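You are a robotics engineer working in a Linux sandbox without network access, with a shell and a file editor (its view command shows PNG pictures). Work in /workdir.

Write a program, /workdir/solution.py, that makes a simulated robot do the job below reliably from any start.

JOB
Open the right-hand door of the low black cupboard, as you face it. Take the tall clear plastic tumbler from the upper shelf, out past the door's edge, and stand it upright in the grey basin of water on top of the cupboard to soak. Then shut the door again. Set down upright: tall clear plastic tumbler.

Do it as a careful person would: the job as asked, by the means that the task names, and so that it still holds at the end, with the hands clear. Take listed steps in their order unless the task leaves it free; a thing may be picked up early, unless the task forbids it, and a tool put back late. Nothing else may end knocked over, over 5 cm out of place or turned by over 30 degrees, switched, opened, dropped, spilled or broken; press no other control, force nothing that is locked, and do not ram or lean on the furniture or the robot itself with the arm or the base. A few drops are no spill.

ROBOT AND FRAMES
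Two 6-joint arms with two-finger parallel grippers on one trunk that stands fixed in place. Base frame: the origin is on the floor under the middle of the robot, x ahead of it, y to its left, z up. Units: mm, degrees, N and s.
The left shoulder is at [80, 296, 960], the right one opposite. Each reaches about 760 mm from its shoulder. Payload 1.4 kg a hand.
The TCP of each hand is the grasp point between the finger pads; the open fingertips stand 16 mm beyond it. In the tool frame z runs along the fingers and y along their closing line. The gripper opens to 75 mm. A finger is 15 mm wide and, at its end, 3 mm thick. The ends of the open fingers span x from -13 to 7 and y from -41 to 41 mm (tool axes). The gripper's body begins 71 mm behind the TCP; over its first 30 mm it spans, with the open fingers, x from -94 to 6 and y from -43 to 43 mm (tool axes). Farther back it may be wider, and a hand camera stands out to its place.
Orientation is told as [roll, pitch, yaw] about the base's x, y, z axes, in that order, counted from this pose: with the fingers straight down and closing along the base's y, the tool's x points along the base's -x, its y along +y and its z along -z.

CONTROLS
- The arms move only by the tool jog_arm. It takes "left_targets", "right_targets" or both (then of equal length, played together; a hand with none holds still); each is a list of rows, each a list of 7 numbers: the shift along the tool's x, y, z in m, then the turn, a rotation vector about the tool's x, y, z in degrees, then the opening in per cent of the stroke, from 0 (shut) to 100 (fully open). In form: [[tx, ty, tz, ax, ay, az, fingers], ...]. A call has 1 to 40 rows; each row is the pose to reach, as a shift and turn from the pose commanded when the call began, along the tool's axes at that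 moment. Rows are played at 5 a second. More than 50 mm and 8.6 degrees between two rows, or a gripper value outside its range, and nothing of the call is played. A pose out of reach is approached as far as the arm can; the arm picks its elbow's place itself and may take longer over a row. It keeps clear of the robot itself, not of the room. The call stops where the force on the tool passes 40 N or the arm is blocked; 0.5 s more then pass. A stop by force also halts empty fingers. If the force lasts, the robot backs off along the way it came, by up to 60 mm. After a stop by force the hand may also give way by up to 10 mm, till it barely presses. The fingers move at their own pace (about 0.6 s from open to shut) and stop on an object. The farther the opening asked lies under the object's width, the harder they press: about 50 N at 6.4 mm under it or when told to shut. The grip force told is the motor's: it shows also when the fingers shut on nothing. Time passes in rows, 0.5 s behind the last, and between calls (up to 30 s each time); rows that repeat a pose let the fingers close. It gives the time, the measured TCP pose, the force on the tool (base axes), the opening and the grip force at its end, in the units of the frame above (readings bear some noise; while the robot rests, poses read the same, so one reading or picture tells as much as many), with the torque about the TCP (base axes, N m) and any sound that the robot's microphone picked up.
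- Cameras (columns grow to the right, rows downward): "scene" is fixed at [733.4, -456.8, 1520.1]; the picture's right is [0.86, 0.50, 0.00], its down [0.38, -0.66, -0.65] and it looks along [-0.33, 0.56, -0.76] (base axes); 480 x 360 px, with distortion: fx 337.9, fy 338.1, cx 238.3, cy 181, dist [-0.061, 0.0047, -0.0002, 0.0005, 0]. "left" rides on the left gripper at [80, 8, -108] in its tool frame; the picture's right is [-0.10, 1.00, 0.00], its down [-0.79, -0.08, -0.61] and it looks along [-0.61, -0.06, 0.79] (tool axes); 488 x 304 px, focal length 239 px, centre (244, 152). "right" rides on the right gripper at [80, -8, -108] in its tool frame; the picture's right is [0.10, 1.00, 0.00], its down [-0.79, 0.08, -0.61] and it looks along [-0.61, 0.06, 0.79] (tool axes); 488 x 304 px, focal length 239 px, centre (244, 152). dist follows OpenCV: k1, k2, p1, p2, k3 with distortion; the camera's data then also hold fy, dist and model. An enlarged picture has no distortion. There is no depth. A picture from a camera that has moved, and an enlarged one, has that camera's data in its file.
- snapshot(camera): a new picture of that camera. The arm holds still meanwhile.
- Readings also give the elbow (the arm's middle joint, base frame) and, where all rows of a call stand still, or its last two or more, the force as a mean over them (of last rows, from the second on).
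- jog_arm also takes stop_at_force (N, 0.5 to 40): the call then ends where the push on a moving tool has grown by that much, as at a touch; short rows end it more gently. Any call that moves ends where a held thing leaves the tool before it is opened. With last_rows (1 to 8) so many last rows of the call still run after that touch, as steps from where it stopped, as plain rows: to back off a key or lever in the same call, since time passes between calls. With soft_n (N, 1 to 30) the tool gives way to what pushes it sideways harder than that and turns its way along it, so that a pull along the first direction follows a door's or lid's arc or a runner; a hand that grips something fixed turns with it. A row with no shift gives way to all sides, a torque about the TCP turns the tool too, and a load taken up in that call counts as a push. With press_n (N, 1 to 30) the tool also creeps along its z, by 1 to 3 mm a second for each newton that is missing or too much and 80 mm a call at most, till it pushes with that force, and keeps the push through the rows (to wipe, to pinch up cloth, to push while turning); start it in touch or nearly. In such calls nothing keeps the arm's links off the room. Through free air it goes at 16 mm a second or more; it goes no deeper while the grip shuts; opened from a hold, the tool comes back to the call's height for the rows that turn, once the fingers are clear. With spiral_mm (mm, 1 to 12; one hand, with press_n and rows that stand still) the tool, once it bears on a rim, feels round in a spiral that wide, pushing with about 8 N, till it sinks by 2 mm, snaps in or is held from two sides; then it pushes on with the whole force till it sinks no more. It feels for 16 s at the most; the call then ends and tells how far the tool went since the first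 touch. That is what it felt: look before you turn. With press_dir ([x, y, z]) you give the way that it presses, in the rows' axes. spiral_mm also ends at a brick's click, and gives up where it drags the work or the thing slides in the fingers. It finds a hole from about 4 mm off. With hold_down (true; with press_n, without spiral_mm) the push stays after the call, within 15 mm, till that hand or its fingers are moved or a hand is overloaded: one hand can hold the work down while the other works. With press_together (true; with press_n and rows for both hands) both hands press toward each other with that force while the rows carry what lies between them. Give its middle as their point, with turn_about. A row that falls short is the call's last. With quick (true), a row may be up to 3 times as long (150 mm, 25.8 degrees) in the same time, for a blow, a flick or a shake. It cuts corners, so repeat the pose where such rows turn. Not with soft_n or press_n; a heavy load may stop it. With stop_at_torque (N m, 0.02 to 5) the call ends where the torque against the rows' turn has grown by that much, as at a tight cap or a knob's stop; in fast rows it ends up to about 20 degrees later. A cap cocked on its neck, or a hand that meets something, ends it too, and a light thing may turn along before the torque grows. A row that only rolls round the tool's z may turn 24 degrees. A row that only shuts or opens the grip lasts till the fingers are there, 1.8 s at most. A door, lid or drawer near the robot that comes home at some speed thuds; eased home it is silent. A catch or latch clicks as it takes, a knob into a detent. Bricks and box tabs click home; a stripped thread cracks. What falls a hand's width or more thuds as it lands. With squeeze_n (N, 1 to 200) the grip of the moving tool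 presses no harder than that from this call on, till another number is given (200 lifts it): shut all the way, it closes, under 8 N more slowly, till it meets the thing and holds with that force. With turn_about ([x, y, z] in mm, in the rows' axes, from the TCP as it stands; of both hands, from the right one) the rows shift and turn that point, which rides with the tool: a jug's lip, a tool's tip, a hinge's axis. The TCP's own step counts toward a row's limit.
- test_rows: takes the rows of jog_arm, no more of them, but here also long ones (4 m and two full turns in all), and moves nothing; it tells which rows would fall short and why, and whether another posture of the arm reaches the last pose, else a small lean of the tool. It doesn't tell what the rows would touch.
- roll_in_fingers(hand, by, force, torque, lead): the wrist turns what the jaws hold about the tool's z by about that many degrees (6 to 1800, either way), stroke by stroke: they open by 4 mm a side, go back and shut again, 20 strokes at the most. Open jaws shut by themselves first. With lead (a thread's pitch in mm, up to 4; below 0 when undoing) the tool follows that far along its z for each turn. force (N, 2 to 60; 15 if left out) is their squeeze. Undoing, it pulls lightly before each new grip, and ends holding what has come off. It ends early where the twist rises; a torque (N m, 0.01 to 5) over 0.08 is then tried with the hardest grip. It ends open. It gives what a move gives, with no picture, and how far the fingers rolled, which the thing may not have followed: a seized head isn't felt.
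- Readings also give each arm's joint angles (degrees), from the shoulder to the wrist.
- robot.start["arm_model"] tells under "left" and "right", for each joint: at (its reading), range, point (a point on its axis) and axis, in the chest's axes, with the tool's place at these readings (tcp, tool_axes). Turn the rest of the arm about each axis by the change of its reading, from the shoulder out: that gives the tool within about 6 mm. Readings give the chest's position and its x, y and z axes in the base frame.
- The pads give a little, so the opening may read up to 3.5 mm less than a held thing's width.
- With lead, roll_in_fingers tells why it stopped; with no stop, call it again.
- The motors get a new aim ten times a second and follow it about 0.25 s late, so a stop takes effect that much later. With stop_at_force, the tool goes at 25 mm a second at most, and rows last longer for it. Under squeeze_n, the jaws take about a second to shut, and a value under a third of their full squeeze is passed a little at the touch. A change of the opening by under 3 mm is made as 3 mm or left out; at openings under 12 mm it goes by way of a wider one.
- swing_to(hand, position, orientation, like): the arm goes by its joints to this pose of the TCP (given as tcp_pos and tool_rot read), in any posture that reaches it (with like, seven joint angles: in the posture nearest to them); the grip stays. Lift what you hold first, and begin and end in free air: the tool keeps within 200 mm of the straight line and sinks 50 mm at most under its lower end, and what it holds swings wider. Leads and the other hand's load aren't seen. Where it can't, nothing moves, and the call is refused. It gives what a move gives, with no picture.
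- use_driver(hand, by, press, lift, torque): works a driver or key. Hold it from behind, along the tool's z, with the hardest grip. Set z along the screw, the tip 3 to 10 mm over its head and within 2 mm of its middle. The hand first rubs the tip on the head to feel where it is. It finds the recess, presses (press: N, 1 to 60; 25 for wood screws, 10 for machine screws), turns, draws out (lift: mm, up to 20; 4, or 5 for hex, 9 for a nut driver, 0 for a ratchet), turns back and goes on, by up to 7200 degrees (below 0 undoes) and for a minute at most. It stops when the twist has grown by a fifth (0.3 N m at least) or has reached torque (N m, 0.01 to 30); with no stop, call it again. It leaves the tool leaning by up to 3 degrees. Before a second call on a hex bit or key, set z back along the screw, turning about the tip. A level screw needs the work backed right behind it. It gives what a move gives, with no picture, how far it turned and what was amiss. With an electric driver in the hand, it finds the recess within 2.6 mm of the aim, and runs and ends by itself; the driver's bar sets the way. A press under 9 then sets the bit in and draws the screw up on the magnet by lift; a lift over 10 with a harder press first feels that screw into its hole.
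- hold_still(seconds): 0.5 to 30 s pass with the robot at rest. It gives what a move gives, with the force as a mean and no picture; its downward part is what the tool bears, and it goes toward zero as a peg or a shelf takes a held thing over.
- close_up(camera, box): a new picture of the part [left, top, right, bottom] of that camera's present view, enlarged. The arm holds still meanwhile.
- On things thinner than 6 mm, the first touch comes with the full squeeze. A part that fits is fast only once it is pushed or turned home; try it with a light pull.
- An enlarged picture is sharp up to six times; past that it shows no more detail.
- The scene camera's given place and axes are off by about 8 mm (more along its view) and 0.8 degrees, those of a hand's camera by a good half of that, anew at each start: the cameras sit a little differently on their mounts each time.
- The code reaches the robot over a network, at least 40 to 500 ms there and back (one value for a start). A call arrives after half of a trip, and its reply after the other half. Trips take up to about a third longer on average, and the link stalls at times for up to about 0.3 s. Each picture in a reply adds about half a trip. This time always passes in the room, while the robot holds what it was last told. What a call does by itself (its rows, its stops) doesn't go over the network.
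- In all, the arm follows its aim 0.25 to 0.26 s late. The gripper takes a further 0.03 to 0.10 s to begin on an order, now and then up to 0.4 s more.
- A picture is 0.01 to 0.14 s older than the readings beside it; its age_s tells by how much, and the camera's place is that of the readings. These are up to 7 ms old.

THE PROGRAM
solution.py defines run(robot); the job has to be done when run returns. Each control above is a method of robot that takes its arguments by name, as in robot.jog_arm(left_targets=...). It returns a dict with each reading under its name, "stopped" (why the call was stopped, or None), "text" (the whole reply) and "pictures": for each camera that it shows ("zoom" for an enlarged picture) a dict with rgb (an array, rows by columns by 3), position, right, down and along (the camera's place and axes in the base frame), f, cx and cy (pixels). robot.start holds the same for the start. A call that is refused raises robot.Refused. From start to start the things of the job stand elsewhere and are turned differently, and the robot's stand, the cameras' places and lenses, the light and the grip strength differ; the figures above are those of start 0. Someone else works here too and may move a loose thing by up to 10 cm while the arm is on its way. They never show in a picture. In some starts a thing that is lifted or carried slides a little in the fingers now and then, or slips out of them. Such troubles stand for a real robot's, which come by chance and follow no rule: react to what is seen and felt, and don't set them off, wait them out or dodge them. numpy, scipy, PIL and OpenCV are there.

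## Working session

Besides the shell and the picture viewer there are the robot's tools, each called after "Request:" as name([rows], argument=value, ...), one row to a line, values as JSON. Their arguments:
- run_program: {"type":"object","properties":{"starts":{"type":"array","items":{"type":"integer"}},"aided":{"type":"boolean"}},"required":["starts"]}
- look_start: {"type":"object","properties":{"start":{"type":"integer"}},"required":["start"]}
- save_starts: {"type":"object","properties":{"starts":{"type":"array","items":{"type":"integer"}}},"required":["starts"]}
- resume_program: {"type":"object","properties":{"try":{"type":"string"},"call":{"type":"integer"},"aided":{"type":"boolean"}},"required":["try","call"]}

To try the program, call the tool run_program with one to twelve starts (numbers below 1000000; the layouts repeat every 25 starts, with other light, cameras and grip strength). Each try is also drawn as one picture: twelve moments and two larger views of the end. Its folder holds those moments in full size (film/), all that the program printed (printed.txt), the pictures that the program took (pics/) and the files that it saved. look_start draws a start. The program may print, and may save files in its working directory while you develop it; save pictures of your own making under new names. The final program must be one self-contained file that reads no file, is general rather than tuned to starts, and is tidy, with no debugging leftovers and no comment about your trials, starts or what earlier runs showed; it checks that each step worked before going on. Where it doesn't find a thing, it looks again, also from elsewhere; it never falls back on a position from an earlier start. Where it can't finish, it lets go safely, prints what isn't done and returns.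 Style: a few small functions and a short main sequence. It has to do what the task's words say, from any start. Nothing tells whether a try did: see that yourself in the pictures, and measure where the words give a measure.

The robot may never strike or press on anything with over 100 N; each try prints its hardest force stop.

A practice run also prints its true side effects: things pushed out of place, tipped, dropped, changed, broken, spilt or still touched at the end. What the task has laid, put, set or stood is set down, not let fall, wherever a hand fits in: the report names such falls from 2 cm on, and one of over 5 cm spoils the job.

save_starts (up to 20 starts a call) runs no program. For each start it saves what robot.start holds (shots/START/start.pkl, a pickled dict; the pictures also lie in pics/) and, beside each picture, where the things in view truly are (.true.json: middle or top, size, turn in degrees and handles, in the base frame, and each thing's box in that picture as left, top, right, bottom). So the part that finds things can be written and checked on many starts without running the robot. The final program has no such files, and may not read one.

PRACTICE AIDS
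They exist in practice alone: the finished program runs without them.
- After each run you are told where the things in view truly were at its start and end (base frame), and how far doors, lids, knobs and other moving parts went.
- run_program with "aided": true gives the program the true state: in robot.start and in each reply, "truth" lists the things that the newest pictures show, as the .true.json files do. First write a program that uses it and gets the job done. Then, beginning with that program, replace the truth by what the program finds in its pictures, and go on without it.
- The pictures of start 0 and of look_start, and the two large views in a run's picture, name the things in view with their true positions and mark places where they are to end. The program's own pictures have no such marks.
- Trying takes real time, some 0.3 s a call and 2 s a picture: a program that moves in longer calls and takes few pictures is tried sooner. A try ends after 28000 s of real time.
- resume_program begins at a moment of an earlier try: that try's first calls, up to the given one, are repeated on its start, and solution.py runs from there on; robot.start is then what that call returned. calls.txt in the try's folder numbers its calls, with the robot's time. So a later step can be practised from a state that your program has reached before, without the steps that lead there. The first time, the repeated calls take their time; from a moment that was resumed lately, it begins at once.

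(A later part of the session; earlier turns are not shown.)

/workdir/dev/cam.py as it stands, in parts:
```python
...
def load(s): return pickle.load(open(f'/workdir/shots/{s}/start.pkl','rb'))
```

```bash
cd /workdir; cat dev/main.py; cat dev/wrap.py; cat dev/mk.sh
```

```text
"""Open the cupboard's right door, stand the tumbler from its upper shelf in the basin on top, shut the door.

The right hand works the door and holds it meanwhile; the left hand carries the tumbler. Each thing is found
by fitting its outline to a picture of the hand's camera. Units are mm and degrees.
"""
import itertools

import cv2
import numpy as np
from scipy.spatial.transform import Rotation as Rot

UP = np.array([0, 0, 1.])
FINGERS_DOWN = np.diag([-1., 1, -1])
RNG = np.random.default_rng(0)

# The cupboard in its own axes: x inwards and y to the left, from the floor under the right door's hinge.
HANDLE = np.array([-38, 352, 680.])
SHELF_Z, TOP_Z = 449, 800
PANELS = np.array([[[0, 399, 80], [18, 800, 800]],       # left door
                   [[-45, 438, 585], [0, 452, 757]],     # its handle
                   [[18, 0, 780], [420, 800, 800]],      # top
                   [[25, 0, 431], [420, 800, 449]],      # shelf
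                   [[-400, -18, 0], [420, 18, 800]]])    # right side and open door
GRIP_Z = 113                                             # over the tumbler's foot
BASIN_FLOOR, BASIN_RIM = 4, 57


class Trouble(Exception):
    """A step could not be done."""


# ---------------------------------------------------------------- geometry

def unit(heading):
    return np.array([np.cos(np.radians(heading)), np.sin(np.radians(heading)), 0])


def bearing(vector):
    return np.degrees(np.arctan2(vector[1], vector[0]))


def turn(x=0, y=0, z=0):
    return Rot.from_rotvec([x, y, z], degrees=True).as_matrix()


def aim(heading, pitch):
    """The tool's axes with the fingers along the heading, pitched down, and closing level."""
    return turn(z=heading) @ turn(y=pitch - 90) @ FINGERS_DOWN


class Cupboard:
    """Where the cupboard stands: the shut right door's handle, and the heading into its front."""

    def __init__(self, handle, yaw):
        self.handle, self.yaw = np.r_[handle[:2], HANDLE[2]], yaw

    def at(self, point, door_angle=0):
        hinge = self.handle - turn(z=self.yaw) @ HANDLE
        return hinge + turn(z=self.yaw + door_angle) @ point

    def local(self, points):
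        return (points - self.handle) @ turn(z=self.yaw) + HANDLE

    def door_angle(self, handle):
        return bearing(turn(z=-bearing(HANDLE)) @ self.local(handle))

    def clearance(self, points, radii):
        points = self.local(points)
        outside = np.maximum(PANELS[:, :1] - points, points - PANELS[:, 1:])
        return (np.linalg.norm(outside.clip(0), axis=2) + outside.max(2).clip(None, 0) - radii).min()


# ---------------------------------------------------------------- seeing

EDGE, BRIGHT, DARK = range(3)      # a step that is bright on its left, a bright line, a dark line
BINS = 16


def stroke(kind, corners, count):
    """Points along a polyline, as rows of place, direction and kind."""
    corners = np.array(corners, float)
    length = np.r_[0, np.cumsum(np.linalg.norm(np.diff(corners, axis=0), axis=1))]
    marks = (np.arange(count) + .5) / count * length[-1]
    here, ahead = (np.stack([np.interp(m, length, c) for c in corners.T], 1) for m in (marks, marks + .01))
    return np.c_[here, ahead - here, np.full(count, kind)]


def ring(kind, radius, z, count, arc=(0, 360)):
    return stroke(kind, [radius * unit(a) + z * UP for a in np.linspace(*arc, 200)], count)


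def both_sides(kind, corners, count):
    """A stroke and its mirror image in y."""
    return np.vstack([stroke(kind, corners, count), stroke(kind, np.multiply(corners, [1, -1, 1])[::-1], count)])


BAR = np.vstack([both_sides(EDGE, [(0, 5, 757), (0, 5, 589)], 14),
                 stroke(EDGE, [(0, 3, 589), (0, -3, 589)], 4), stroke(EDGE, [(0, -3, 757), (0, 3, 757)], 4),
                 stroke(DARK, [(14, 0, 606), (34, 0, 606)], 3), stroke(DARK, [(14, 0, 733), (34, 0, 733)], 3)])
DOORS = np.vstack([BAR, BAR + [0, 94, 0, 0, 0, 0, 0], stroke(DARK, [(38, 46, 500), (38, 46, 790)], 14),
                   stroke(EDGE, [(38, 400, 796), (38, -340, 796)], 24)])
TUMBLER = np.vstack([ring(BRIGHT, 27, 137.5, 32), ring(BRIGHT, 24.5, 5.5, 16), ring(BRIGHT, 22, 1, 10, (100, 260)),
                     both_sides(BRIGHT, [(-3, 26.5, 138), (-3, 25, 6)], 14),
                     both_sides(EDGE, [(-3, 28.8, 138), (-3, 26.6, 6)], 12)])
BASIN = np.vstack([ring(EDGE, 84, 56, 48), ring(BRIGHT, 79, 54, 32), ring(EDGE, 62, 0, 10, (110, 250)),
                   both_sides(EDGE, [(-15, 82.5, 50), (-10, 65.5, 5)], 6)])
FAR_RIM = ring(EDGE, 84, 56, 40, (-80, 80))
FINGERTIPS = np.vstack([both_sides(EDGE, [(7, 40, 12), (7, 43.5, -8), (7, 51.5, -30)], 16),
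                        both_sides(EDGE, [(-38, 37.5, -30), (-22, 37.5, -8), (-6, 37.5, 15)], 16),
                        both_sides(EDGE, [(6, 37.5, 16), (6, 40, 16)], 3)])


def line_maps(rgb):
    """How strongly each kind of line shows in each direction at each pixel, from 0 to 1."""
    grey = cv2.GaussianBlur(np.log(rgb @ np.float32([.15, .25, .6]) + 15), (0, 0), .8)

    def at(image, offset):
        return cv2.warpAffine(image, np.c_[np.eye(2), -offset], grey.shape[::-1], borderMode=cv2.BORDER_REPLICATE)

    maps = np.zeros((3, BINS) + grey.shape, np.float32)
    for k in range(BINS):
        along, across = unit(360 * k / BINS)[:2], unit(360 * k / BINS - 90)[:2]
        sides = at(grey, 3.5 * across), at(grey, -3.5 * across)
        kinds = at(grey, across) - at(grey, -across), grey - np.maximum(*sides), np.minimum(*sides) - grey
        maps[:, k] = [np.minimum(at(m, 2 * along), at(m, -2 * along)).clip(0) for m in kinds]
    return maps / (maps + .04)


def widen(maps, pixels):
    box = np.ones((2 * pixels + 1,) * 2)
    return np.array([[cv2.blur(cv2.dilate(m, box), (pixels + 1,) * 2) for m in kind] for kind in maps])


def project(view, model, poses, facing):
    """Column, row and direction in the picture of each of the model's points, for each pose.

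    A pose is x, y, z and yaw of the thing, then the tool's true tilt about x and y against its reading.
    A round thing is modelled as seen from -x, and is turned to face the camera.
    """
    yaw = bearing((poses[:, :3] - view["eye"]).T) if facing else poses[:, 3]
    to_camera = view["axes"] @ Rot.from_rotvec(-poses[:, 4:] @ np.eye(3)[:2], degrees=True).as_matrix()
    axes = (to_camera @ Rot.from_rotvec(np.outer(yaw, UP), degrees=True).as_matrix()).astype(np.float32)
    origin = to_camera @ (poses[:, :3] - view["tcp"])[..., None] + (view["axes"] @ (view["tcp"] - view["eye"]))[:, None]
    x, y, z = (axes @ np.float32(model[:, :3].T) + np.float32(origin)).swapaxes(0, 1)
    dx, dy, dz = (axes @ np.float32(model[:, 3:6].T)).swapaxes(0, 1)
    z = z.clip(1)
    return view["cx"] + view["f"] * x / z, view["cy"] + view["f"] * y / z, np.arctan2(dy * z - y * dz, dx * z - x * dz)


def evidence(view, maps, model, poses, facing):
    """What the picture shows at each of the model's points; NaN outside the picture."""
    column, row, direction = project(view, model, poses, facing)
    column, row, k = (np.rint(v).astype(int) for v in (column, row, direction * BINS / (2 * np.pi)))
    inside = (column >= 0) & (column < maps.shape[3]) & (row >= 0) & (row < maps.shape[2])
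    return np.where(inside, maps[model[:, 6].astype(int), k % BINS, row * inside, column * inside], np.nan)


def fit(view, model, guess, spread, facing=True):
    """The best pose within the spread (along the guess's own axes), and how well it fits, from 0 to 1."""
    scale = np.diag(np.array(spread, float))
    scale[:3, :3] = scale[:3, :3] @ turn(z=guess[3]).T

    def score(offsets):
        shown = np.nan_to_num(evidence(view, maps, model, guess + offsets @ scale, facing), nan=.2)
        return shown.mean(1) - .02 * (offsets ** 2).sum(1) - (np.abs(offsets).max(1) > 1.1)

    sharp = line_maps(view["rgb"])
    crowd = RNG.uniform(-1, 1, (30000, 6))
    for pixels, size, rounds in ((6, 600, 15), (2, 300, 25), (0, 120, 80)):     # evolve, from coarse to fine
        maps = widen(sharp, pixels)
        crowd = crowd[np.argsort(-score(crowd))[:size]]
        scores = score(crowd)
        for _ in range(rounds):
            good = crowd[np.argsort(-scores)[RNG.integers(size // 5, size=size)]]
            one, other = crowd[RNG.integers(size, size=(2, size))]
            trial = crowd + (good - crowd) * RNG.random((size, 1)) + (one - other) * RNG.uniform(0, .8, (size, 1))
            new = score(trial)
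            crowd[new > scores], scores = trial[new > scores], np.maximum(new, scores)
    pose = guess + crowd[scores.argmax()] @ scale
    shown = evidence(view, sharp, model, pose[None], facing)
    return pose, np.nansum(shown) / max(np.isfinite(shown).sum(), len(model) / 2)


def turned(view, rot):
    """The same picture, as if all had been turned about the TCP."""
    return {**view, "eye": view["tcp"] + rot @ (view["eye"] - view["tcp"]), "axes": view["axes"] @ rot.T}


# ---------------------------------------------------------------- moving

class Hand:
    """One arm: its readings (pos, rot, width), the pose last commanded (goal) and its camera."""

    def __init__(self, robot, side):
        self.robot, self.side = robot, side
        self.shoulder = np.add(robot.start["chest position"], [*robot.start["arm_model"][side]["point"][0][:2], 0])
        self.opening, self.mount_error = 100, np.zeros(3)
        self.read(robot.start)
        self.goal = self.pos, self.rot

    def read(self, reply):
        self.pos = np.array(reply[f"{self.side}_tcp_pos"], float)
        self.rot = Rot.from_euler("xyz", reply[f"{self.side}_tool_rot"], degrees=True).as_matrix() @ FINGERS_DOWN
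        self.width = reply[f"{self.side}_gripper_width"]
        self.text = reply.get("text", "")
        if reply.get("stopped") or "out of reach" in self.text:
            self.goal = self.pos, self.rot
        if reply.get("stopped"):
            raise Trouble(f"the {self.side} hand was stopped: {reply['stopped']}")

    def swing(self, pos, rot):
        angles = Rot.from_matrix(rot @ FINGERS_DOWN).as_euler("xyz", degrees=True)
        reply = self.robot.swing_to(hand=self.side, position=np.float64(pos).tolist(), orientation=angles.tolist())
        self.goal = np.float64(pos), rot
        self.read(reply)

    def move(self, *poses, step=30, **options):
        """Go through the poses in straight lines."""
        way = []
        for (start, before), (end, after) in zip((self.goal,) + poses, poses):
            twist = Rot.from_matrix(before.T @ after).as_rotvec(degrees=True)
            count = int(max(np.linalg.norm(end - start) / step, np.linalg.norm(twist) / 5)) + 1
            way += [(start + (end - start) * f, before @ turn(*twist * f)) for f in np.arange(1, count + 1) / count]
        for first in range(0, len(way), 40):
            (origin, axes), part = self.goal, way[first:first + 40]
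            rows = [[*(pos - origin) @ axes / 1000, *Rot.from_matrix(axes.T @ rot).as_rotvec(degrees=True), self.opening]
                    for pos, rot in part]
            reply = self.robot.jog_arm(**{f"{self.side}_targets": np.array(rows).tolist()}, **options)
            self.goal = part[-1]
            self.read(reply)

    def reach(self, pos, rot, **options):
        """Go to a pose, allowing for how far the soft joints now lag behind their command."""
        self.move((pos + (self.goal[0] - self.pos).clip(-20, 20), rot), **options)

    def shift(self, vector, **options):
        self.move((self.goal[0] + vector, self.goal[1]), **options)

    def grip(self, opening, **options):
        self.opening = opening
        self.move(self.goal, **options)

    def look(self):
        picture = self.robot.snapshot(camera=self.side)["pictures"][self.side]
        return {**picture, "tcp": self.pos, "eye": picture["position"] + self.rot @ self.mount_error,
                "axes": np.array([picture["right"], picture["down"], picture["along"]])}

    def calibrate(self):
        """Learn how the camera sits on its mount from where it sees the open fingertips."""
        pose, quality = fit(turned(self.look(), self.rot.T), FINGERTIPS, [*self.pos, 0, 0, 0], [12, 12, 12, 1, 1, 1], False)
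        if quality > .5:
            self.mount_error = self.mount_error + self.pos - pose[:3]

    def posture(self, pos, rot):
        """The degrees left to the nearest joint limit at this pose, and the places of elbow, forearm's end and wrist."""
        wrist = pos + rot @ [-44, 0, -166]
        out, side = (unit(bearing(wrist - self.shoulder) + a) for a in (0, 90))
        root = self.shoulder + 20 * out
        link = np.arctan2(rot[:, 2] @ out, rot[2, 2]) % (2 * np.pi)
        fore = wrist - 74 * (np.sin(link) * out + np.cos(link) * UP)
        span = np.linalg.norm(fore - root)
        bend = np.arccos(np.clip((span ** 2 - 264 ** 2 - 252 ** 2) / (2 * 264 * 252), -1, 1))
        upper = np.arctan2((fore - root) @ out, (fore - root)[2]) - np.arctan2(252 * np.sin(bend), 264 + 252 * np.cos(bend))
        joints = np.degrees([upper, bend + .24, link - upper - bend - .24, np.arcsin(rot[:, 2] @ side),
                             np.arctan2(-rot[:, 0] @ side, rot[:, 1] @ side)])
        room = min(*[118, 175, 88, 88, 118] - np.abs(joints), (516 - span) / 2)
        return room, root + 264 * (np.sin(upper) * out + np.cos(upper) * UP), fore, wrist

    def pose(self, pos, heading, pitch):
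        """The pose at this place and pitch that is nearest to the heading and leaves the joints some room."""
        def merit(h):
            return min(self.posture(pos, aim(h, pitch))[0], 8) - .02 * abs(h - heading)
        return pos, aim(max(heading + np.arange(-90, 46, 3), key=merit), pitch)

    def body(self, pos, rot):
        """Points and radii that stand for the forearm, wrist, camera and open fingers."""
        _, elbow, fore, wrist = self.posture(pos, rot)
        fingers = [np.linspace([0, 40 * s, 16], [x, 61 * s, -62], 14) for s in (1, -1) for x in (7, -25, -60, -90)]
        points = np.vstack([np.linspace(elbow, fore, 8), fore, wrist,
                            pos + np.vstack([[88, 8, -120], [-44, 0, -120], *fingers]) @ rot.T])
        return points, np.pad([30] * 8 + [42, 38, 18, 45], (0, len(points) - 12))


# ---------------------------------------------------------------- the door

def find_cupboard(hand):
    for pos, heading in (((330, -70, 920), 65), ((300, -130, 960), 50), ((280, -200, 960), 20), ((280, -200, 960), -20)):
        hand.swing(pos, aim(heading, 47))
        ahead = pos + 330 * unit(heading)
        pose, quality = fit(hand.look(), DOORS, [*ahead[:2], 0, bearing(ahead), 0, 0], [220, 250, 15, 40, 8, 8], False)
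        if quality > .42:
            return Cupboard(pose, pose[3])
    raise Trouble("the cupboard's doors were not seen")


def door_grip(hand, cupboard, angle):
    """Place, heading and pitch of the hand on the handle. The bar turns in the fingers as the door swings."""
    pos = cupboard.at(HANDLE, angle)
    heading = bearing(pos - hand.shoulder) + np.interp(angle, [0, 30, 60, 90], [4, 36, 56, 72])
    return pos, heading, np.interp(angle, [0, 40, 90], [20, 27, 35])


def grip_handle(hand, cupboard):
    """Close in on the handle, looking on the way, and take it; the cupboard's place is refined."""
    for _ in range(3):
        for back, rise, aside, dip in ((150, 60, 8, 15), (80, 10, 0, 6)):
            pos, heading, pitch = door_grip(hand, cupboard, 0)
            hand.reach(pos - back * unit(heading + aside) + rise * UP, aim(heading + aside, pitch + dip))
            pose, quality = fit(hand.look(), DOORS, [*pos[:2], 0, cupboard.yaw, 0, 0], [45, 45, 20, 8, 9, 9], False)
            if quality > .35:
                cupboard.handle[:2], cupboard.yaw = pose[:2], (cupboard.yaw + pose[3]) / 2
        if quality > .35:
            pos, heading, pitch = door_grip(hand, cupboard, 0)
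            hand.opening = 60
            hand.reach(pos - 35 * unit(heading), aim(heading, pitch))
            hand.reach(pos, aim(heading, pitch), step=12)
            hand.grip(0, squeeze_n=30)
            if 7 < hand.width < 18:
                cupboard.handle = hand.pos
                return
            hand.grip(60)
            hand.shift(-70 * unit(heading))
            hand.grip(100)
    raise Trouble("the handle could not be gripped")


def swing_door(hand, cupboard, angles):
    grips = (door_grip(hand, cupboard, angle) for angle in angles)
    hand.move(*((pos, aim(heading, pitch)) for pos, heading, pitch in grips))
    if hand.width < 6:
        raise Trouble("the handle slipped from the fingers")


def open_door(hand, cupboard):
    """Pull the door round in stages; the way that the handle really takes tells where the hinge is."""
    grip_handle(hand, cupboard)
    seen_yaw, track = cupboard.yaw, []

    def misfit(yaw):
        hinge = Cupboard(cupboard.handle, yaw).at([0, 0, 0])
        radii = np.linalg.norm((track - hinge)[:, :2], axis=1)
        return ((radii - np.hypot(*HANDLE[:2])) ** 2).sum() / 3 ** 2 + (yaw - seen_yaw) ** 2 / 2 ** 2

    swing_door(hand, cupboard, range(1, 7))
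    for start in range(6, 90, 12):
        swing_door(hand, cupboard, range(start + 3, start + 13, 3))
        track.append(hand.pos)
        cupboard.yaw = min(seen_yaw + np.arange(-10, 10, .1), key=misfit)
    if cupboard.door_angle(hand.pos) < 80:
        raise Trouble("the door did not open far enough")


def shut_door(hand, cupboard):
    swing_door(hand, cupboard, np.arange(cupboard.door_angle(hand.pos), 5, -3))
    for beyond in (1, 2, 3):
        swing_door(hand, cupboard, np.arange(min(cupboard.door_angle(hand.pos), 5), -beyond - .5, -.7))
        shut = "click" in hand.text or cupboard.door_angle(hand.pos) < .3
        if shut:
            break
    let_go_of_handle(hand)
    if not shut:
        raise Trouble("the door did not come home")


def let_go_of_handle(hand):
    back = -unit(bearing(hand.rot[:, 2]))
    hand.move((hand.pos, hand.goal[1]))
    hand.grip(60)
    hand.shift(90 * back + 15 * UP, step=15)


# ---------------------------------------------------------------- the tumbler

def in_front(hand, cupboard, z, pitch, left=230, heading=0):
    """A pose in the free air before the open door's gap."""
    return hand.pose(cupboard.at([-130, left, z]), cupboard.yaw + heading, pitch)


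def find_basin(hand, cupboard):
    """Look over the cupboard's top. The basin is kept to the left in the picture, clear of what the hand holds."""
    for left, heading in ((200, -50), (120, -50), (230, -20), (230, -70)):
        hand.move(hand.pose(cupboard.at([-60, left, 980]), cupboard.yaw + heading, 50))
        pose, quality = fit(hand.look(), BASIN, [*cupboard.at([210, 250, TOP_Z]), cupboard.yaw, 0, 0], [170, 220, 15, 0, 7, 7])
        if quality > .45:
            return pose
    raise Trouble("the basin was not seen")


def find_tumbler(hand, cupboard):
    """Look into the cupboard from one place after another; gives the best sighting."""
    sightings = []
    for left, heading in ((230, 0), (280, -30), (200, 20)):
        hand.move(in_front(hand, cupboard, 610, 42, left, heading))
        if not sightings:
            hand.calibrate()
        middle = cupboard.at([140, 220, SHELF_Z])
        sightings.append(fit(hand.look(), TUMBLER, [*middle, cupboard.yaw, 0, 0], [115, 170, 15, 0, 7, 7]))
        if sightings[-1][1] > .35:
            break
    pose, quality = max(sightings, key=lambda sighting: sighting[1])
    if quality < .2:
        raise Trouble("no tumbler was seen standing on the shelf")
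    return pose


def plan_grip(hand, cupboard, tumbler, basin):
    """Heading, pitch and sidestep that keep clearest of the cupboard and the joints' limits, and also reach the basin."""
    over_basin = basin[:3] + (BASIN_RIM + GRIP_Z + 20) * UP - 15 * unit(bearing(basin[:3] - hand.shoulder))
    spare = {pitch: hand.posture(*hand.pose(over_basin, bearing(over_basin - hand.shoulder), pitch))[0] for pitch in (12, 16, 20, 24)}

    def merit(choice):
        heading, pitch, sidestep = choice
        margins = [20, 20 + 4 * spare[pitch]]
        for back in (4, 45):
            pos = tumbler[:3] + GRIP_Z * UP + turn(z=heading) @ [-back, -sidestep, 0]
            margins += [2 * hand.posture(pos, aim(heading, pitch))[0], cupboard.clearance(*hand.body(pos, aim(heading, pitch)))]
        return min(margins) - .03 * abs(heading - cupboard.yaw) - .1 * abs(pitch - 20) - .4 * sidestep

    best = max(itertools.product(cupboard.yaw + np.arange(-75, 52, 3), spare, (0, 5)), key=merit)
    if merit(best) < -12:
        raise Trouble("the tumbler is out of reach")
    return best


def close_in(hand, tumbler, heading, pitch, sidestep, way_out):
    """Step the open fingers round the tumbler, looking after each step. False if it is no longer where it was."""
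    for back, rise, dip in ((125, 15, 12), (75, 0, 0), (45, 0, 0), (25, 0, 0), (4, 0, 0)):
        pos, rot = hand.pose(tumbler[:3] + (GRIP_Z + rise) * UP + turn(z=heading) @ [-back, -sidestep, 0], heading, pitch + dip)
        if back <= 45:
            rot = aim(heading, pitch)
        if back >= 75:
            level = turn(*-tumbler[4:])
        way_out.insert(0, hand.goal)
        hand.reach(pos, level @ rot, step=30 if back > 45 else 10)
        tumbler, quality = fit(hand.look(), TUMBLER, tumbler, [30, 30, 15, 0, 5, 5] if back > 75 else [15, 15, 12, 0, 3, 3])
        if quality < .3:
            return False
    return True


def holds_tumbler(hand):
    return 45 < hand.width < 62


def take_tumbler(hand, cupboard, basin):
    """Fetch the tumbler out in front of the cupboard; gives the pitch at which the hand holds it upright."""
    for _ in range(5):
        tumbler = find_tumbler(hand, cupboard)
        heading, pitch, sidestep = plan_grip(hand, cupboard, tumbler, basin)
        way_out = []
        try:
            if close_in(hand, tumbler, heading, pitch, sidestep, way_out):
                hand.grip(0, squeeze_n=20)
                if holds_tumbler(hand):
                    hand.shift(28 * UP, step=10)
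                    way_out = [(np.r_[pos[:2], max(pos[2], hand.goal[0][2])], rot) for pos, rot in way_out]
                    hand.move(*way_out[:-1], step=15)
                    if holds_tumbler(hand):
                        return pitch
        except Trouble:
            pass
        hand.grip(100)
        hand.move(*way_out, step=15)
    raise Trouble("the tumbler could not be gripped")


def held_tumbler(hand, heading, pitch):
    """From a picture: the tool's axes that hold the tumbler upright at this heading, and the way from its foot to the TCP."""
    rot = aim(heading, pitch)
    guess = [*hand.pos - GRIP_Z * UP, heading, 0, 0]
    pose, quality = fit(turned(hand.look(), rot @ hand.rot.T), TUMBLER, guess, [20, 8, 30, 0, 15, 15])
    if quality < .2:
        return rot, GRIP_Z * UP
    return turn(*pose[4:]) @ rot, hand.pos - pose[:3]


def lower_until_it_stands(hand, stand, rot):
    """Lower the hand to about that place, until it no longer follows its command. True if that is at the right height."""
    for height in (45, 18):
        hand.reach(stand + height * UP, rot, step=10)
        if hand.pos[2] > stand[2] + height + 18:
            return False
    heights = [hand.pos[2]]
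    while len(heights) < 3 or heights[-3] - heights[-1] > 4:
        if hand.pos[2] < stand[2] - 25:
            return False
        hand.shift(-5 * UP)
        heights.append(hand.pos[2])
    return hand.pos[2] < stand[2] + 25


def stand_in_basin(hand, cupboard, basin, pitch):
    hand.move(*(in_front(hand, cupboard, z, pitch) for z in (620, 750, 880, 1000)))
    for _ in range(3):
        basin = find_basin(hand, cupboard)
        floor = basin[:3] + BASIN_FLOOR * UP
        over = floor + (BASIN_RIM + GRIP_Z + 25) * UP
        heading = bearing(hand.pose(over, cupboard.yaw, pitch)[1][:, 2])
        rot, stem = held_tumbler(hand, heading, pitch)
        level = turn(*-basin[4:])
        before = floor + stem + (BASIN_RIM + 30) * UP - 150 * unit(cupboard.yaw)
        hand.move(hand.pose(before, heading, pitch))
        hand.reach(floor + stem + (BASIN_RIM + 25) * UP - 15 * unit(heading), level @ rot)
        rot, stem = held_tumbler(hand, heading, pitch)
        if lower_until_it_stands(hand, floor + stem, level @ rot):
            pose, quality = fit(hand.look(), FAR_RIM, [*hand.pos - stem - BASIN_FLOOR * UP, heading, *basin[4:]], [40, 40, 8, 0, 3, 3])
            if quality > .25:
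                hand.shift(5 * UP)
                hand.grip(100)
                hand.shift(-70 * unit(heading) + 10 * UP, step=12)
                hand.move(hand.pose(before + 10 * UP, heading, pitch + 15))
                return basin
        hand.shift(110 * UP, step=15)
    raise Trouble("the tumbler could not be set into the basin")


def check_standing(hand, cupboard, basin):
    hand.move(hand.pose(basin[:3] + 190 * UP - 200 * unit(cupboard.yaw - 15), cupboard.yaw - 15, 48))
    view = hand.look()
    basin, _ = fit(view, BASIN, basin, [30, 30, 15, 0, 5, 5])
    _, quality = fit(view, TUMBLER, basin + [0, 0, BASIN_FLOOR, 0, 0, 0], [38, 38, 8, 0, 3, 3])
    if quality < .2:
        raise Trouble("the tumbler was not seen standing in the basin")


def run(robot):
    left, right = Hand(robot, "left"), Hand(robot, "right")
    park = np.array([330, 250, 1120.]), aim(10, 58)
    left.swing(*park)
    cupboard = find_cupboard(right)
    open_door(right, cupboard)
    try:
        basin = find_basin(left, cupboard)
        left.move(*(in_front(left, cupboard, z, 42) for z in (980, 860, 740)))
        pitch = take_tumbler(left, cupboard, basin)
        basin = stand_in_basin(left, cupboard, basin, pitch)
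        check_standing(left, cupboard, basin)
    except Trouble as why:
        print("Not done:", why)
    left.move(park)
    shut_door(right, cupboard)


# ======== development logging
import pickle, sys, traceback
_LOG=[];_run=run;_fit=fit
def _note(*a): print(*a,file=open('notes.txt','a'))
def _who():
    f=sys._getframe(2);n=[]
    while f and f.f_code.co_name!='run':
        if f.f_code.co_name not in('move','reach','shift','grip','look','swing','swing_door','call'): n.append(f.f_code.co_name)
        f=f.f_back
    return n[0] if n else 'run'
_HANDS={};_init=Hand.__init__;_read=Hand.read
def _i(self,robot,side): _HANDS[side]=self;self.goal=None;_init(self,robot,side)
def _r(self,o):
    h=self.side;p=np.array(o[h+'_tcp_pos']);R=Rot.from_euler('xyz',o[h+'_tool_rot'],degrees=True).as_matrix()@FINGERS_DOWN
    if self.goal is not None:
        _note('%3d %-14s t%.0f'%(_N[0],_who()[:14],o['time']),h[0],p.round(0),'hd %.0f pt %.0f'%(bearing(R[:,2]),-np.degrees(np.arcsin(R[2,2]))),'err',(p-self.goal[0]).round(0),'%.0f'%np.degrees(Rot.from_matrix(R@self.goal[1].T).magnitude()),'F',np.round(o[h+'_ft_force']),'w',o[h+'_gripper_width'],
          'STOP '+str(o['stopped']) if o['stopped'] else '',[l for l in o['text'].split('\n') if 'heard' in l or 'out of reach' in l] or '')
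    _read(self,o)
Hand.__init__=_i;Hand.read=_r;_N=[0]
def fit(view,model,guess,spread,facing=True):
    pose,q=_fit(view,model,guess,spread,facing)
    name=[k for k in('DOORS','BAR','TUMBLER','BASIN','FAR_RIM','FINGERTIPS','MOUTH','LYING') if globals().get(k) is model]
    _note('    fit',_who(),name,'q %.2f'%q,pose.round(1),'-guess',(pose-guess).round(0)[:3])
    _LOG.append(('fit',dict(who=_who(),name=name[0] if name else '',view=view,model=model,guess=np.array(guess,float),spread=spread,facing=facing,pose=pose,q=q,n=_N[0],truth=_T[0])))
    return pose,q
_T=[None];_plan=plan_grip
def plan_grip(hand,cupboard,tumbler,basin):
    r=_plan(hand,cupboard,tumbler,basin);_note('    plan',np.round(r,1),'local',cupboard.local(tumbler[:3]).round(),'hinge',cupboard.at([0,0,0]).round(),'yaw %.1f'%cupboard.yaw);return r
class _Proxy:
    def __init__(s,r): s.r=r;s.start=r.start;s.Refused=r.Refused
    def __getattr__(s,k):
        def call(**kw):
            _N[0]+=1;o=getattr(s.r,k)(**kw)
            if 'truth' in o and o.get('pictures'): _T[0]=o['truth']
            _LOG.append((k,{a:b for a,b in o.items() if a!='pictures'}));return o
        return call
def run(robot):
    np.set_printoptions(suppress=True,linewidth=250)
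    try: _run(_Proxy(robot))
    except Exception: print(traceback.format_exc()[-600:])
    finally: pickle.dump(_LOG,open('log.pkl','wb'))
cd /workdir/dev; cat main.py wrap.py > ../solution.py; python -m pyflakes main.py 2>/dev/null; python -c "import sys;sys.path.insert(0,'/workdir');import solution"
```

```bash
cd /workdir; ls runs; ls runs/013_start9; cat runs/013_start9/notes.txt; cat runs/013_start9/printed.txt
```

```text
002_start1
004_start0
005_start0
005_start11
006_start1
006_start2
006_start3
006_start4
006_start5
006_start6
007_start7
007_start8
007_start9
008_start13
009_start13
010_start10
010_start12
010_start13
010_start14
010_start15
010_start16
010_start17
010_start18
010_start19
010_start20
010_start21
010_start22
011_start23
011_start24
012_start0
013_start9
calls.txt
film
film.png
log.pkl
notes.txt
pics
printed.txt
solution.py
  1 run            t1 l [ 330.  248. 1121.] hd 9 pt 57 err [ 0. -2.  1.] 1 F [-4.  0. -3.] w 75.2  
  2 find_cupboard  t3 r [331. -69. 920.] hd 65 pt 47 err [ 1.  1. -0.] 0 F [5. 4. 1.] w 75.2  
    fit find_cupboard ['DOORS'] q 0.68 [445.2 193.8  -6.1  42.4   1.4  -3.3] -guess [-24. -35.  -6.]
  4 grip_handle    t6 r [378.  56. 742.] hd 64 pt 35 err [-1. -2.  2.] 0 F [-4. -4.  3.] w 75.2  
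    fit grip_handle ['DOORS'] q 0.61 [433.  195.2 -10.   43.3   0.3  -2.5] -guess [-12.   1. -10.]
  6 grip_handle    t8 r [390. 128. 690.] hd 57 pt 26 err [-0. -2.  2.] 0 F [-3. -3.  4.] w 75.2  
    fit grip_handle ['DOORS'] q 0.49 [432.4 197.7  -0.3  45.2   2.   -3.8] -guess [-1.  2. -0.]
  8 grip_handle    t10 r [415. 168. 681.] hd 57 pt 20 err [ 2. -1.  3.] 0 F [-2. -4.  6.] w 44.8  
  9 grip_handle    t12 r [433. 200. 684.] hd 57 pt 19 err [2. 1. 7.] 1 F [-1. -3.  0.] w 44.8  
 10 grip_handle    t14 r [430. 202. 683.] hd 58 pt 19 err [-1.  2.  6.] 1 F [-1. -1.  1.] w 11.6  
 11 open_door      t16 r [410. 174. 683.] hd 63 pt 20 err [ 2.  2. -0.] 2 F [ 5.  5. -7.] w 11.6  
 12 open_door      t18 r [374. 107. 681.] hd 75 pt 23 err [ 1.  1. -2.] 1 F [ 3.  2. -5.] w 11.6  
 13 open_door      t19 r [355.  34. 679.] hd 84 pt 25 err [ 1. -1. -4.] 2 F [ 3.  3. -4.] w 11.6  
 14 open_door      t21 r [351. -41. 677.] hd 85 pt 28 err [ 1. -1. -6.] 2 F [ 1.  2. -6.] w 11.6  
 15 open_door      t22 r [ 363. -116.  676.] hd 83 pt 31 err [ 1. -4. -7.] 2 F [ 2.  3. -5.] w 11.6  
 16 open_door      t24 r [ 388. -182.  676.] hd 79 pt 32 err [-1. -0. -7.] 2 F [  5.   3. -10.] w 11.2  
 17 open_door      t26 r [ 419. -237.  675.] hd 76 pt 34 err [-8.  7. -8.] 2 F [-0.  6. -0.] w 12.0  
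 18 open_door      t27 r [ 467. -294.  676.] hd 74 pt 36 err [-12.   2.  -7.] 2 F [-5.  2.  0.] w 12.0  
 19 find_basin     t30 l [518.  80. 986.] hd -5 pt 50 err [-2.  2.  3.] 1 F [1. 0. 0.] w 75.2  
    fit find_basin ['BASIN'] q 0.72 [775.6 238.1 800.4  44.2  -0.8  -2.2] -guess [ 97. -63.  -2.]
 21 run            t36 l [451.  47. 749.] hd 44 pt 42 err [ 2. -3.  6.] 1 F [ 0. -1.  2.] w 75.2  
 22 find_tumbler   t37 l [449.  48. 617.] hd 44 pt 42 err [ 0. -2.  4.] 1 F [-2.  1.  4.] w 75.2  
    fit calibrate ['FINGERTIPS'] q 0.87 [452.3  52.2 610.6   0.3  -0.   -0.1] -guess [ 3.  4. -7.]
    fit find_tumbler ['TUMBLER'] q 0.53 [555.4 217.4 453.5  44.2  -0.3  -4.1] -guess [-94. -14.   2.]
    plan [44.2 20.   0. ] local [ 63. 276. 451.] hinge [703. -24.   3.] yaw 44.2
 25 close_in       t41 l [470. 128. 583.] hd 46 pt 35 err [ 4. -4.  6.] 1 F [ 1. -2. -0.] w 75.2  
    fit close_in ['TUMBLER'] q 0.54 [554.2 214.1 451.7  44.2  -0.4  -4.2] -guess [-1. -3. -2.]
 27 close_in       t43 l [498. 163. 563.] hd 45 pt 23 err [ 2. -3.  4.] 1 F [-4.  4.  6.] w 75.2  
    fit close_in ['TUMBLER'] q 0.33 [556.2 214.3 453.1  44.2  -0.6  -4.2] -guess [2. 0. 1.]
 29 close_in       t46 l [522. 186. 567.] hd 46 pt 22 err [-0. -0.  5.] 1 F [-2. -0.  3.] w 75.2  
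    fit close_in ['TUMBLER'] q 0.68 [550.2 208.6 447.   44.2  -0.7  -4.4] -guess [-6. -6. -6.]
 31 close_in       t48 l [533. 190. 560.] hd 46 pt 22 err [ 1. -1.  5.] 0 F [-3. -0.  4.] w 75.2  
    fit close_in ['TUMBLER'] q 0.54 [550.2 209.1 447.2  44.2  -0.3  -3.9] -guess [0. 1. 0.]
 33 close_in       t50 l [548. 207. 560.] hd 46 pt 22 err [ 1. -1.  4.] 0 F [-4.  0.  4.] w 75.2  
    fit close_in ['TUMBLER'] q 0.36 [550.2 209.3 447.3  44.2   0.5  -4. ] -guess [-0.  0.  0.]
 35 take_tumbler   t53 l [550. 206. 561.] hd 45 pt 22 err [ 3. -2.  5.] 1 F [-1. -2.  2.] w 56.4  
 36 take_tumbler   t54 l [542. 209. 577.] hd 46 pt 23 err [-5.  2. -7.] 1 F [ 3. -1. -7.] w 56.4  
 37 take_tumbler   t57 l [460. 139. 576.] hd 47 pt 35 err [-6.  7. -7.] 1 F [-1.  1. -3.] w 56.4  
 38 stand_in_basin t62 l [448.  50. 992.] hd 39 pt 21 err [ -1.   0. -11.] 2 F [ 0.  1. -2.] w 55.6  
 39 find_basin     t65 l [518.  78. 982.] hd -6 pt 50 err [-3.  0. -1.] 0 F [-8.  4. -4.] w 55.6  
    fit find_basin ['BASIN'] q 0.67 [781.9 237.  799.1  44.2  -0.2  -2.1] -guess [103. -64.  -4.]
    fit held_tumbler ['TUMBLER'] q 0.37 [517.4  77.2 866.   -3.8  -0.7   0.7] -guess [-0. -0. -3.]
 42 stand_in_basin t69 l [671. 133. 996.] hd -3 pt 22 err [ -4.  -0. -10.] 2 F [-6.  2. -1.] w 55.6  
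 43 stand_in_basin t70 l [ 763.  232. 1007.] hd -3 pt 23 err [-8. -7. -4.] 1 F [-0. -2.  1.] w 55.6  ['left hand out of reach, approached as far as the arm can: row 5 (row 5: the arm is stretched; short by 9.0 mm and 0.0 degrees)']
    fit held_tumbler ['TUMBLER'] q 0.32 [762.5 230.1 906.1  -3.8  -0.6   1.3] -guess [-1. -2. 12.]
 45 lower_until_it t74 l [783. 238. 975.] hd -4 pt 21 err [ 1. -1. 26.] 3 F [-1. -1.  2.] w 55.6  
 46 stand_in_basin t74 l [783. 238. 972.] hd -4 pt 21 err [  0.  -1. -87.] 2 F [-0. -0.  3.] w 55.6  ['left hand out of reach, approached as far as the arm can: row 1 (row 1: the arm is stretched; short by 15.0 mm and 0.0 degrees)']
 47 find_basin     t78 l [518.  79. 960.] hd -6 pt 53 err [ -2.   1. -23.] 3 F [ 4. -2. -1.] w 55.6  
    fit find_basin ['BASIN'] q 0.17 [738.2  52.8 793.3  44.2   1.3  -3.7] -guess [  59. -249.  -10.]
 49 find_basin     t80 l [573.  23. 971.] hd -27 pt 52 err [ -3.   3. -12.] 2 F [-12.   6.  -4.] w 55.2  ['heard: thud']
    fit find_basin ['BASIN'] q 0.14 [733.5  31.6 799.6  44.2   2.5   2.4] -guess [  54. -270.   -3.]
 51 find_basin     t84 l [501. 101. 964.] hd 25 pt 52 err [  1.   2. -19.] 3 F [ 4. -2. -0.] w 55.2  
    fit find_basin ['BASIN'] q 0.28 [901.6 269.1 807.   44.2  -2.8   4. ] -guess [223. -32.   4.]
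 53 find_basin     t88 l [496. 101. 962.] hd -26 pt 53 err [ -3.   2. -20.] 3 F [ 0. -1. -1.] w 55.2  
    fit find_basin ['BASIN'] q 0.16 [718.5 154.  804.   44.2   2.2   1.8] -guess [  39. -147.    1.]
 55 run            t91 l [ 336.  252. 1107.] hd 11 pt 60 err [  6.   2. -13.] 2 F [-3. -1. -6.] w 55.2  
 56 shut_door      t98 r [401. 160. 682.] hd 66 pt 22 err [-2. -4. -1.] 2 F [-2. -4.  4.] w 12.0  
 57 shut_door      t100 r [428. 199. 681.] hd 59 pt 22 err [-8. -9. -2.] 3 F [-15. -22.  15.] w 11.6  ['heard: click']
 58 let_go_of_hand t102 r [427. 198. 682.] hd 58 pt 21 err [-0. -0.  1.] 2 F [ 2. -1.  2.] w 12.0  
 59 let_go_of_hand t103 r [430. 200. 687.] hd 58 pt 20 err [2. 1. 6.] 1 F [ 2.  4. -2.] w 44.8  
 60 let_go_of_hand t105 r [378. 120. 688.] hd 57 pt 21 err [-3. -1. -8.] 1 F [ 1.  2. -4.] w 44.8  
Not done: the basin was not seen
```

```bash
cd /workdir; python - <<'E'
import pickle,numpy as np
np.set_printoptions(suppress=True,precision=1,linewidth=200)
L=pickle.load(open('runs/013_start9/log.pkl','rb'))
n=0
for k,o in L:
    if k=='fit':
        if o['n'] in (20,40,41,44): print('fit',o['n'],o['name'],o['pose'],[ (t['name'] if 'name' in t else t) for t in (o['truth'] or [])][:0]); 
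        if o['n']==40: print(o['truth'])
        continue
    n+=1
    if n in (42,43,45,46): print(n,k,o['text'])
s=pickle.load(open('shots/9/start.pkl','rb'))
print(s['chest position'],s['arm_model']['left']['point'][0])
E
sed -n 40,48p runs/013_start9/calls.txt | cut -c1-400
```

```text
fit 20 BASIN [775.6 238.1 800.4  44.2  -0.8  -2.2] []
fit 40 BASIN [781.9 237.  799.1  44.2  -0.2  -2.1] []
[{'name': 'right black cupboard door', 'centre': [551.0, -157.0, 441.0], 'handles': [[470.0, -295.0, 670.0]], 'moves': 'turns', 'axis': [0.0, 0.0, 1.0], 'pivot': [704.0, -29.0, 440.0], 'now': 87.4, 'shut_open': [0.0, 108.0]}, {'name': 'tall tumbler', 'centre': [489.0, 74.0, 945.0], 'size': [58.0, 57.0, 140.0], 'yaw': -88.0, 'tilt': 26, 'foot_top_z': [869.0, 1022.0]}, {'name': 'water basin', 'top': [780.0, 234.0, 804.0], 'size': [96.0, 96.0], 'yaw': 21.0}, {'name': 'carton right flap', 'centre': [537.0, 363.0, 994.0], 'handles': [[518.0, 392.0, 994.0]], 'moves': 'turns', 'axis': [0.84, 0.54, 0.0], 'pivot': [557.0, 333.0, 994.0], 'now': -0.0, 'shut_open': [0.0, 200.0]}, {'name': 'carton front flap', 'centre': [468.0, 395.0, 998.0], 'handles': [[501.0, 417.0, 998.0]], 'moves': 'turns', 'axis': [0.54, -0.84, 0.0], 'pivot': [435.0, 374.0, 998.0], 'now': -0.0, 'shut_open': [0.0, 200.0]}, {'name': 'water basin', 'centre': [780.0, 234.0, 829.0], 'size': [168.0, 168.0, 57.0], 'yaw': 21.0, 'tilt': 0, 'foot_top_z': [800.0, 857.0]}, {'name': 'spares carton', 'centre': [502.0, 417.0, 896.0], 'size': [200.0, 160.0, 192.0], 'yaw': -57.0, 'tilt': 0, 'foot_top_z': [800.0, 992.0]}, {'name': 'carton back flap', 'centre': [536.0, 439.0, 998.0], 'handles': [[503.0, 418.0, 998.0]], 'moves': 'turns', 'axis': [-0.54, 0.84, 0.0], 'pivot': [569.0, 461.0, 998.0], 'now': -0.0, 'shut_open': [0.0, 200.0]}, {'name':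 'carton left flap', 'centre': [467.0, 472.0, 994.0], 'handles': [[486.0, 442.0, 994.0]], 'moves': 'turns', 'axis': [-0.84, -0.54, 0.0], 'pivot': [448.0, 501.0, 994.0], 'now': -0.0, 'shut_open': [0.0, 200.0]}]
fit 41 TUMBLER [517.4  77.2 866.   -3.8  -0.7   0.7] []
42 jog_arm time: 68.6
left_tcp_pos: [670.7, 132.7, 995.6]
left_tool_rot: [1.1, -68.3, -4.6]
left_ft_force: [-6.0, 2.2, -1.4]
left_torque: [0.01, 0.1, 0.08]
left_gripper_width: 55.6
left_grasp_force: 18.4
left_joint angles: [18.6, 37.8, 0.0, 75.6, -1.0, 104.0, 5.3]
left_elbow: [232.0, 242.0, 1169.1]
right_tcp_pos: [468.1, -295.0, 675.8]
right_tool_rot: [1.8, -54.2, 71.7]
right_ft_force: [-3.8, 1.2, 0.5]
right_torque: [0.31, -0.39, 0.23]
right_gripper_width: 12.0
right_grasp_force: 27.7
right_joint angles: [-14.8, 60.0, 0.0, 99.8, 18.5, 35.8, -86.6]
right_elbow: [300.0, -364.1, 1092.1]
left joints allow a turn about the tool's z of: [120.0, -110.0]
chest position: [-0.0, 0.0, 960.1]
chest axes: [[1.0, 0.0, 0.0], [0.0, 1.0, 0.0001], [0.0, -0.0001, 1.0]]
43 jog_arm time: 70.5
left_tcp_pos: [763.2, 232.0, 1007.0]
left_tool_rot: [-1.4, -66.8, -1.9]
left_ft_force: [-0.1, -1.7, 1.2]
left_torque: [-0.03, 0.02, 0.03]
left_gripper_width: 55.6
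left_grasp_force: 18.3
left_joint angles: [6.0, 69.1, 0.0, 14.3, 29.8, 92.4, 1.6]
left_elbow: [325.1, 272.0, 1054.2]
left hand out of reach, approached as far as the arm can: row 5 (row 5: the arm is stretched; short by 9.0 mm and 0.0 degrees)
right_tcp_pos: [468.1, -295.1, 675.8]
right_tool_rot: [1.8, -54.2, 71.7]
right_ft_force: [-2.6, 0.4, -0.6]
right_torque: [0.42, -0.38, 0.13]
right_gripper_width: 12.0
right_grasp_force: 27.5
right_joint angles: [-14.8, 60.0, 0.0, 99.8, 18.5, 35.8, -86.6]
right_elbow: [300.0, -364.1, 1092.1]
left joints allow a turn about the tool's z of: [30.0, -30.0]
chest position: [-0.0, 0.0, 960.1]
chest axes: [[1.0, 0.0, 0.0], [0.0, 1.0, 0.0001], [0.0, -0.0001, 1.0]]
fit 44 TUMBLER [762.5 230.1 906.1  -3.8  -0.6   1.3] []
45 jog_arm time: 73.5
left_tcp_pos: [783.4, 238.4, 975.2]
left_tool_rot: [-2.3, -69.4, -1.9]
left_ft_force: [-1.3, -0.8, 1.7]
left_torque: [-0.05, -0.04, 0.04]
left_gripper_width: 55.6
left_grasp_force: 17.8
left_joint angles: [5.0, 73.5, 0.0, 15.1, 22.0, 90.6, 1.1]
left_elbow: [332.0, 276.0, 1035.1]
right_tcp_pos: [468.1, -295.1, 675.8]
right_tool_rot: [1.8, -54.2, 71.7]
right_ft_force: [-3.2, 1.4, 1.1]
right_torque: [0.33, -0.28, 0.2]
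right_gripper_width: 12.0
right_grasp_force: 28.0
right_joint angles: [-14.8, 60.0, 0.0, 99.7, 18.5, 35.8, -86.6]
right_elbow: [300.0, -364.1, 1092.1]
left joints allow a turn about the tool's z of: [0.0, 0.0]
chest position: [-0.0, 0.0, 960.1]
chest axes: [[1.0, 0.0, 0.0], [0.0, 1.0, 0.0], [0.0, 0.0, 1.0]]
46 jog_arm time: 74.5
left_tcp_pos: [782.9, 238.3, 972.1]
left_tool_rot: [-2.2, -69.0, -1.9]
left_ft_force: [-0.5, -0.5, 2.6]
left_torque: [0.0, -0.07, 0.03]
left_gripper_width: 55.6
left_grasp_force: 18.1
left_joint angles: [5.0, 73.7, 0.0, 15.0, 22.3, 90.7, 1.1]
left_elbow: [332.1, 276.0, 1034.0]
left hand out of reach, approached as far as the arm can: row 1 (row 1: the arm is stretched; short by 15.0 mm and 0.0 degrees)
right_tcp_pos: [468.2, -295.1, 675.8]
right_tool_rot: [1.8, -54.2, 71.7]
right_ft_force: [-3.2, 0.5, 0.4]
right_torque: [0.36, -0.37, 0.25]
right_gripper_width: 12.0
right_grasp_force: 28.3
right_joint angles: [-14.8, 60.0, 0.0, 99.7, 18.5, 35.8, -86.6]
right_elbow: [300.0, -364.1, 1092.1]
left joints allow a turn about the tool's z of: [120.0, -110.0]
chest position: [-0.0, 0.0, 960.1]
chest axes: [[1.0, 0.0, 0.0], [0.0, 1.0, 0.0001], [0.0, -0.0001, 1.0]]
[-0.0, 0.0, 960.1] [60.0, 300.0, -40.9]
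40 65.0 s snapshot
41 65.9 s snapshot
42 68.6 s jog_arm
43 70.5 s jog_arm
44 70.8 s snapshot
45 73.5 s jog_arm
46 74.5 s jog_arm
47 77.5 s jog_arm
48 77.8 s snapshot
```

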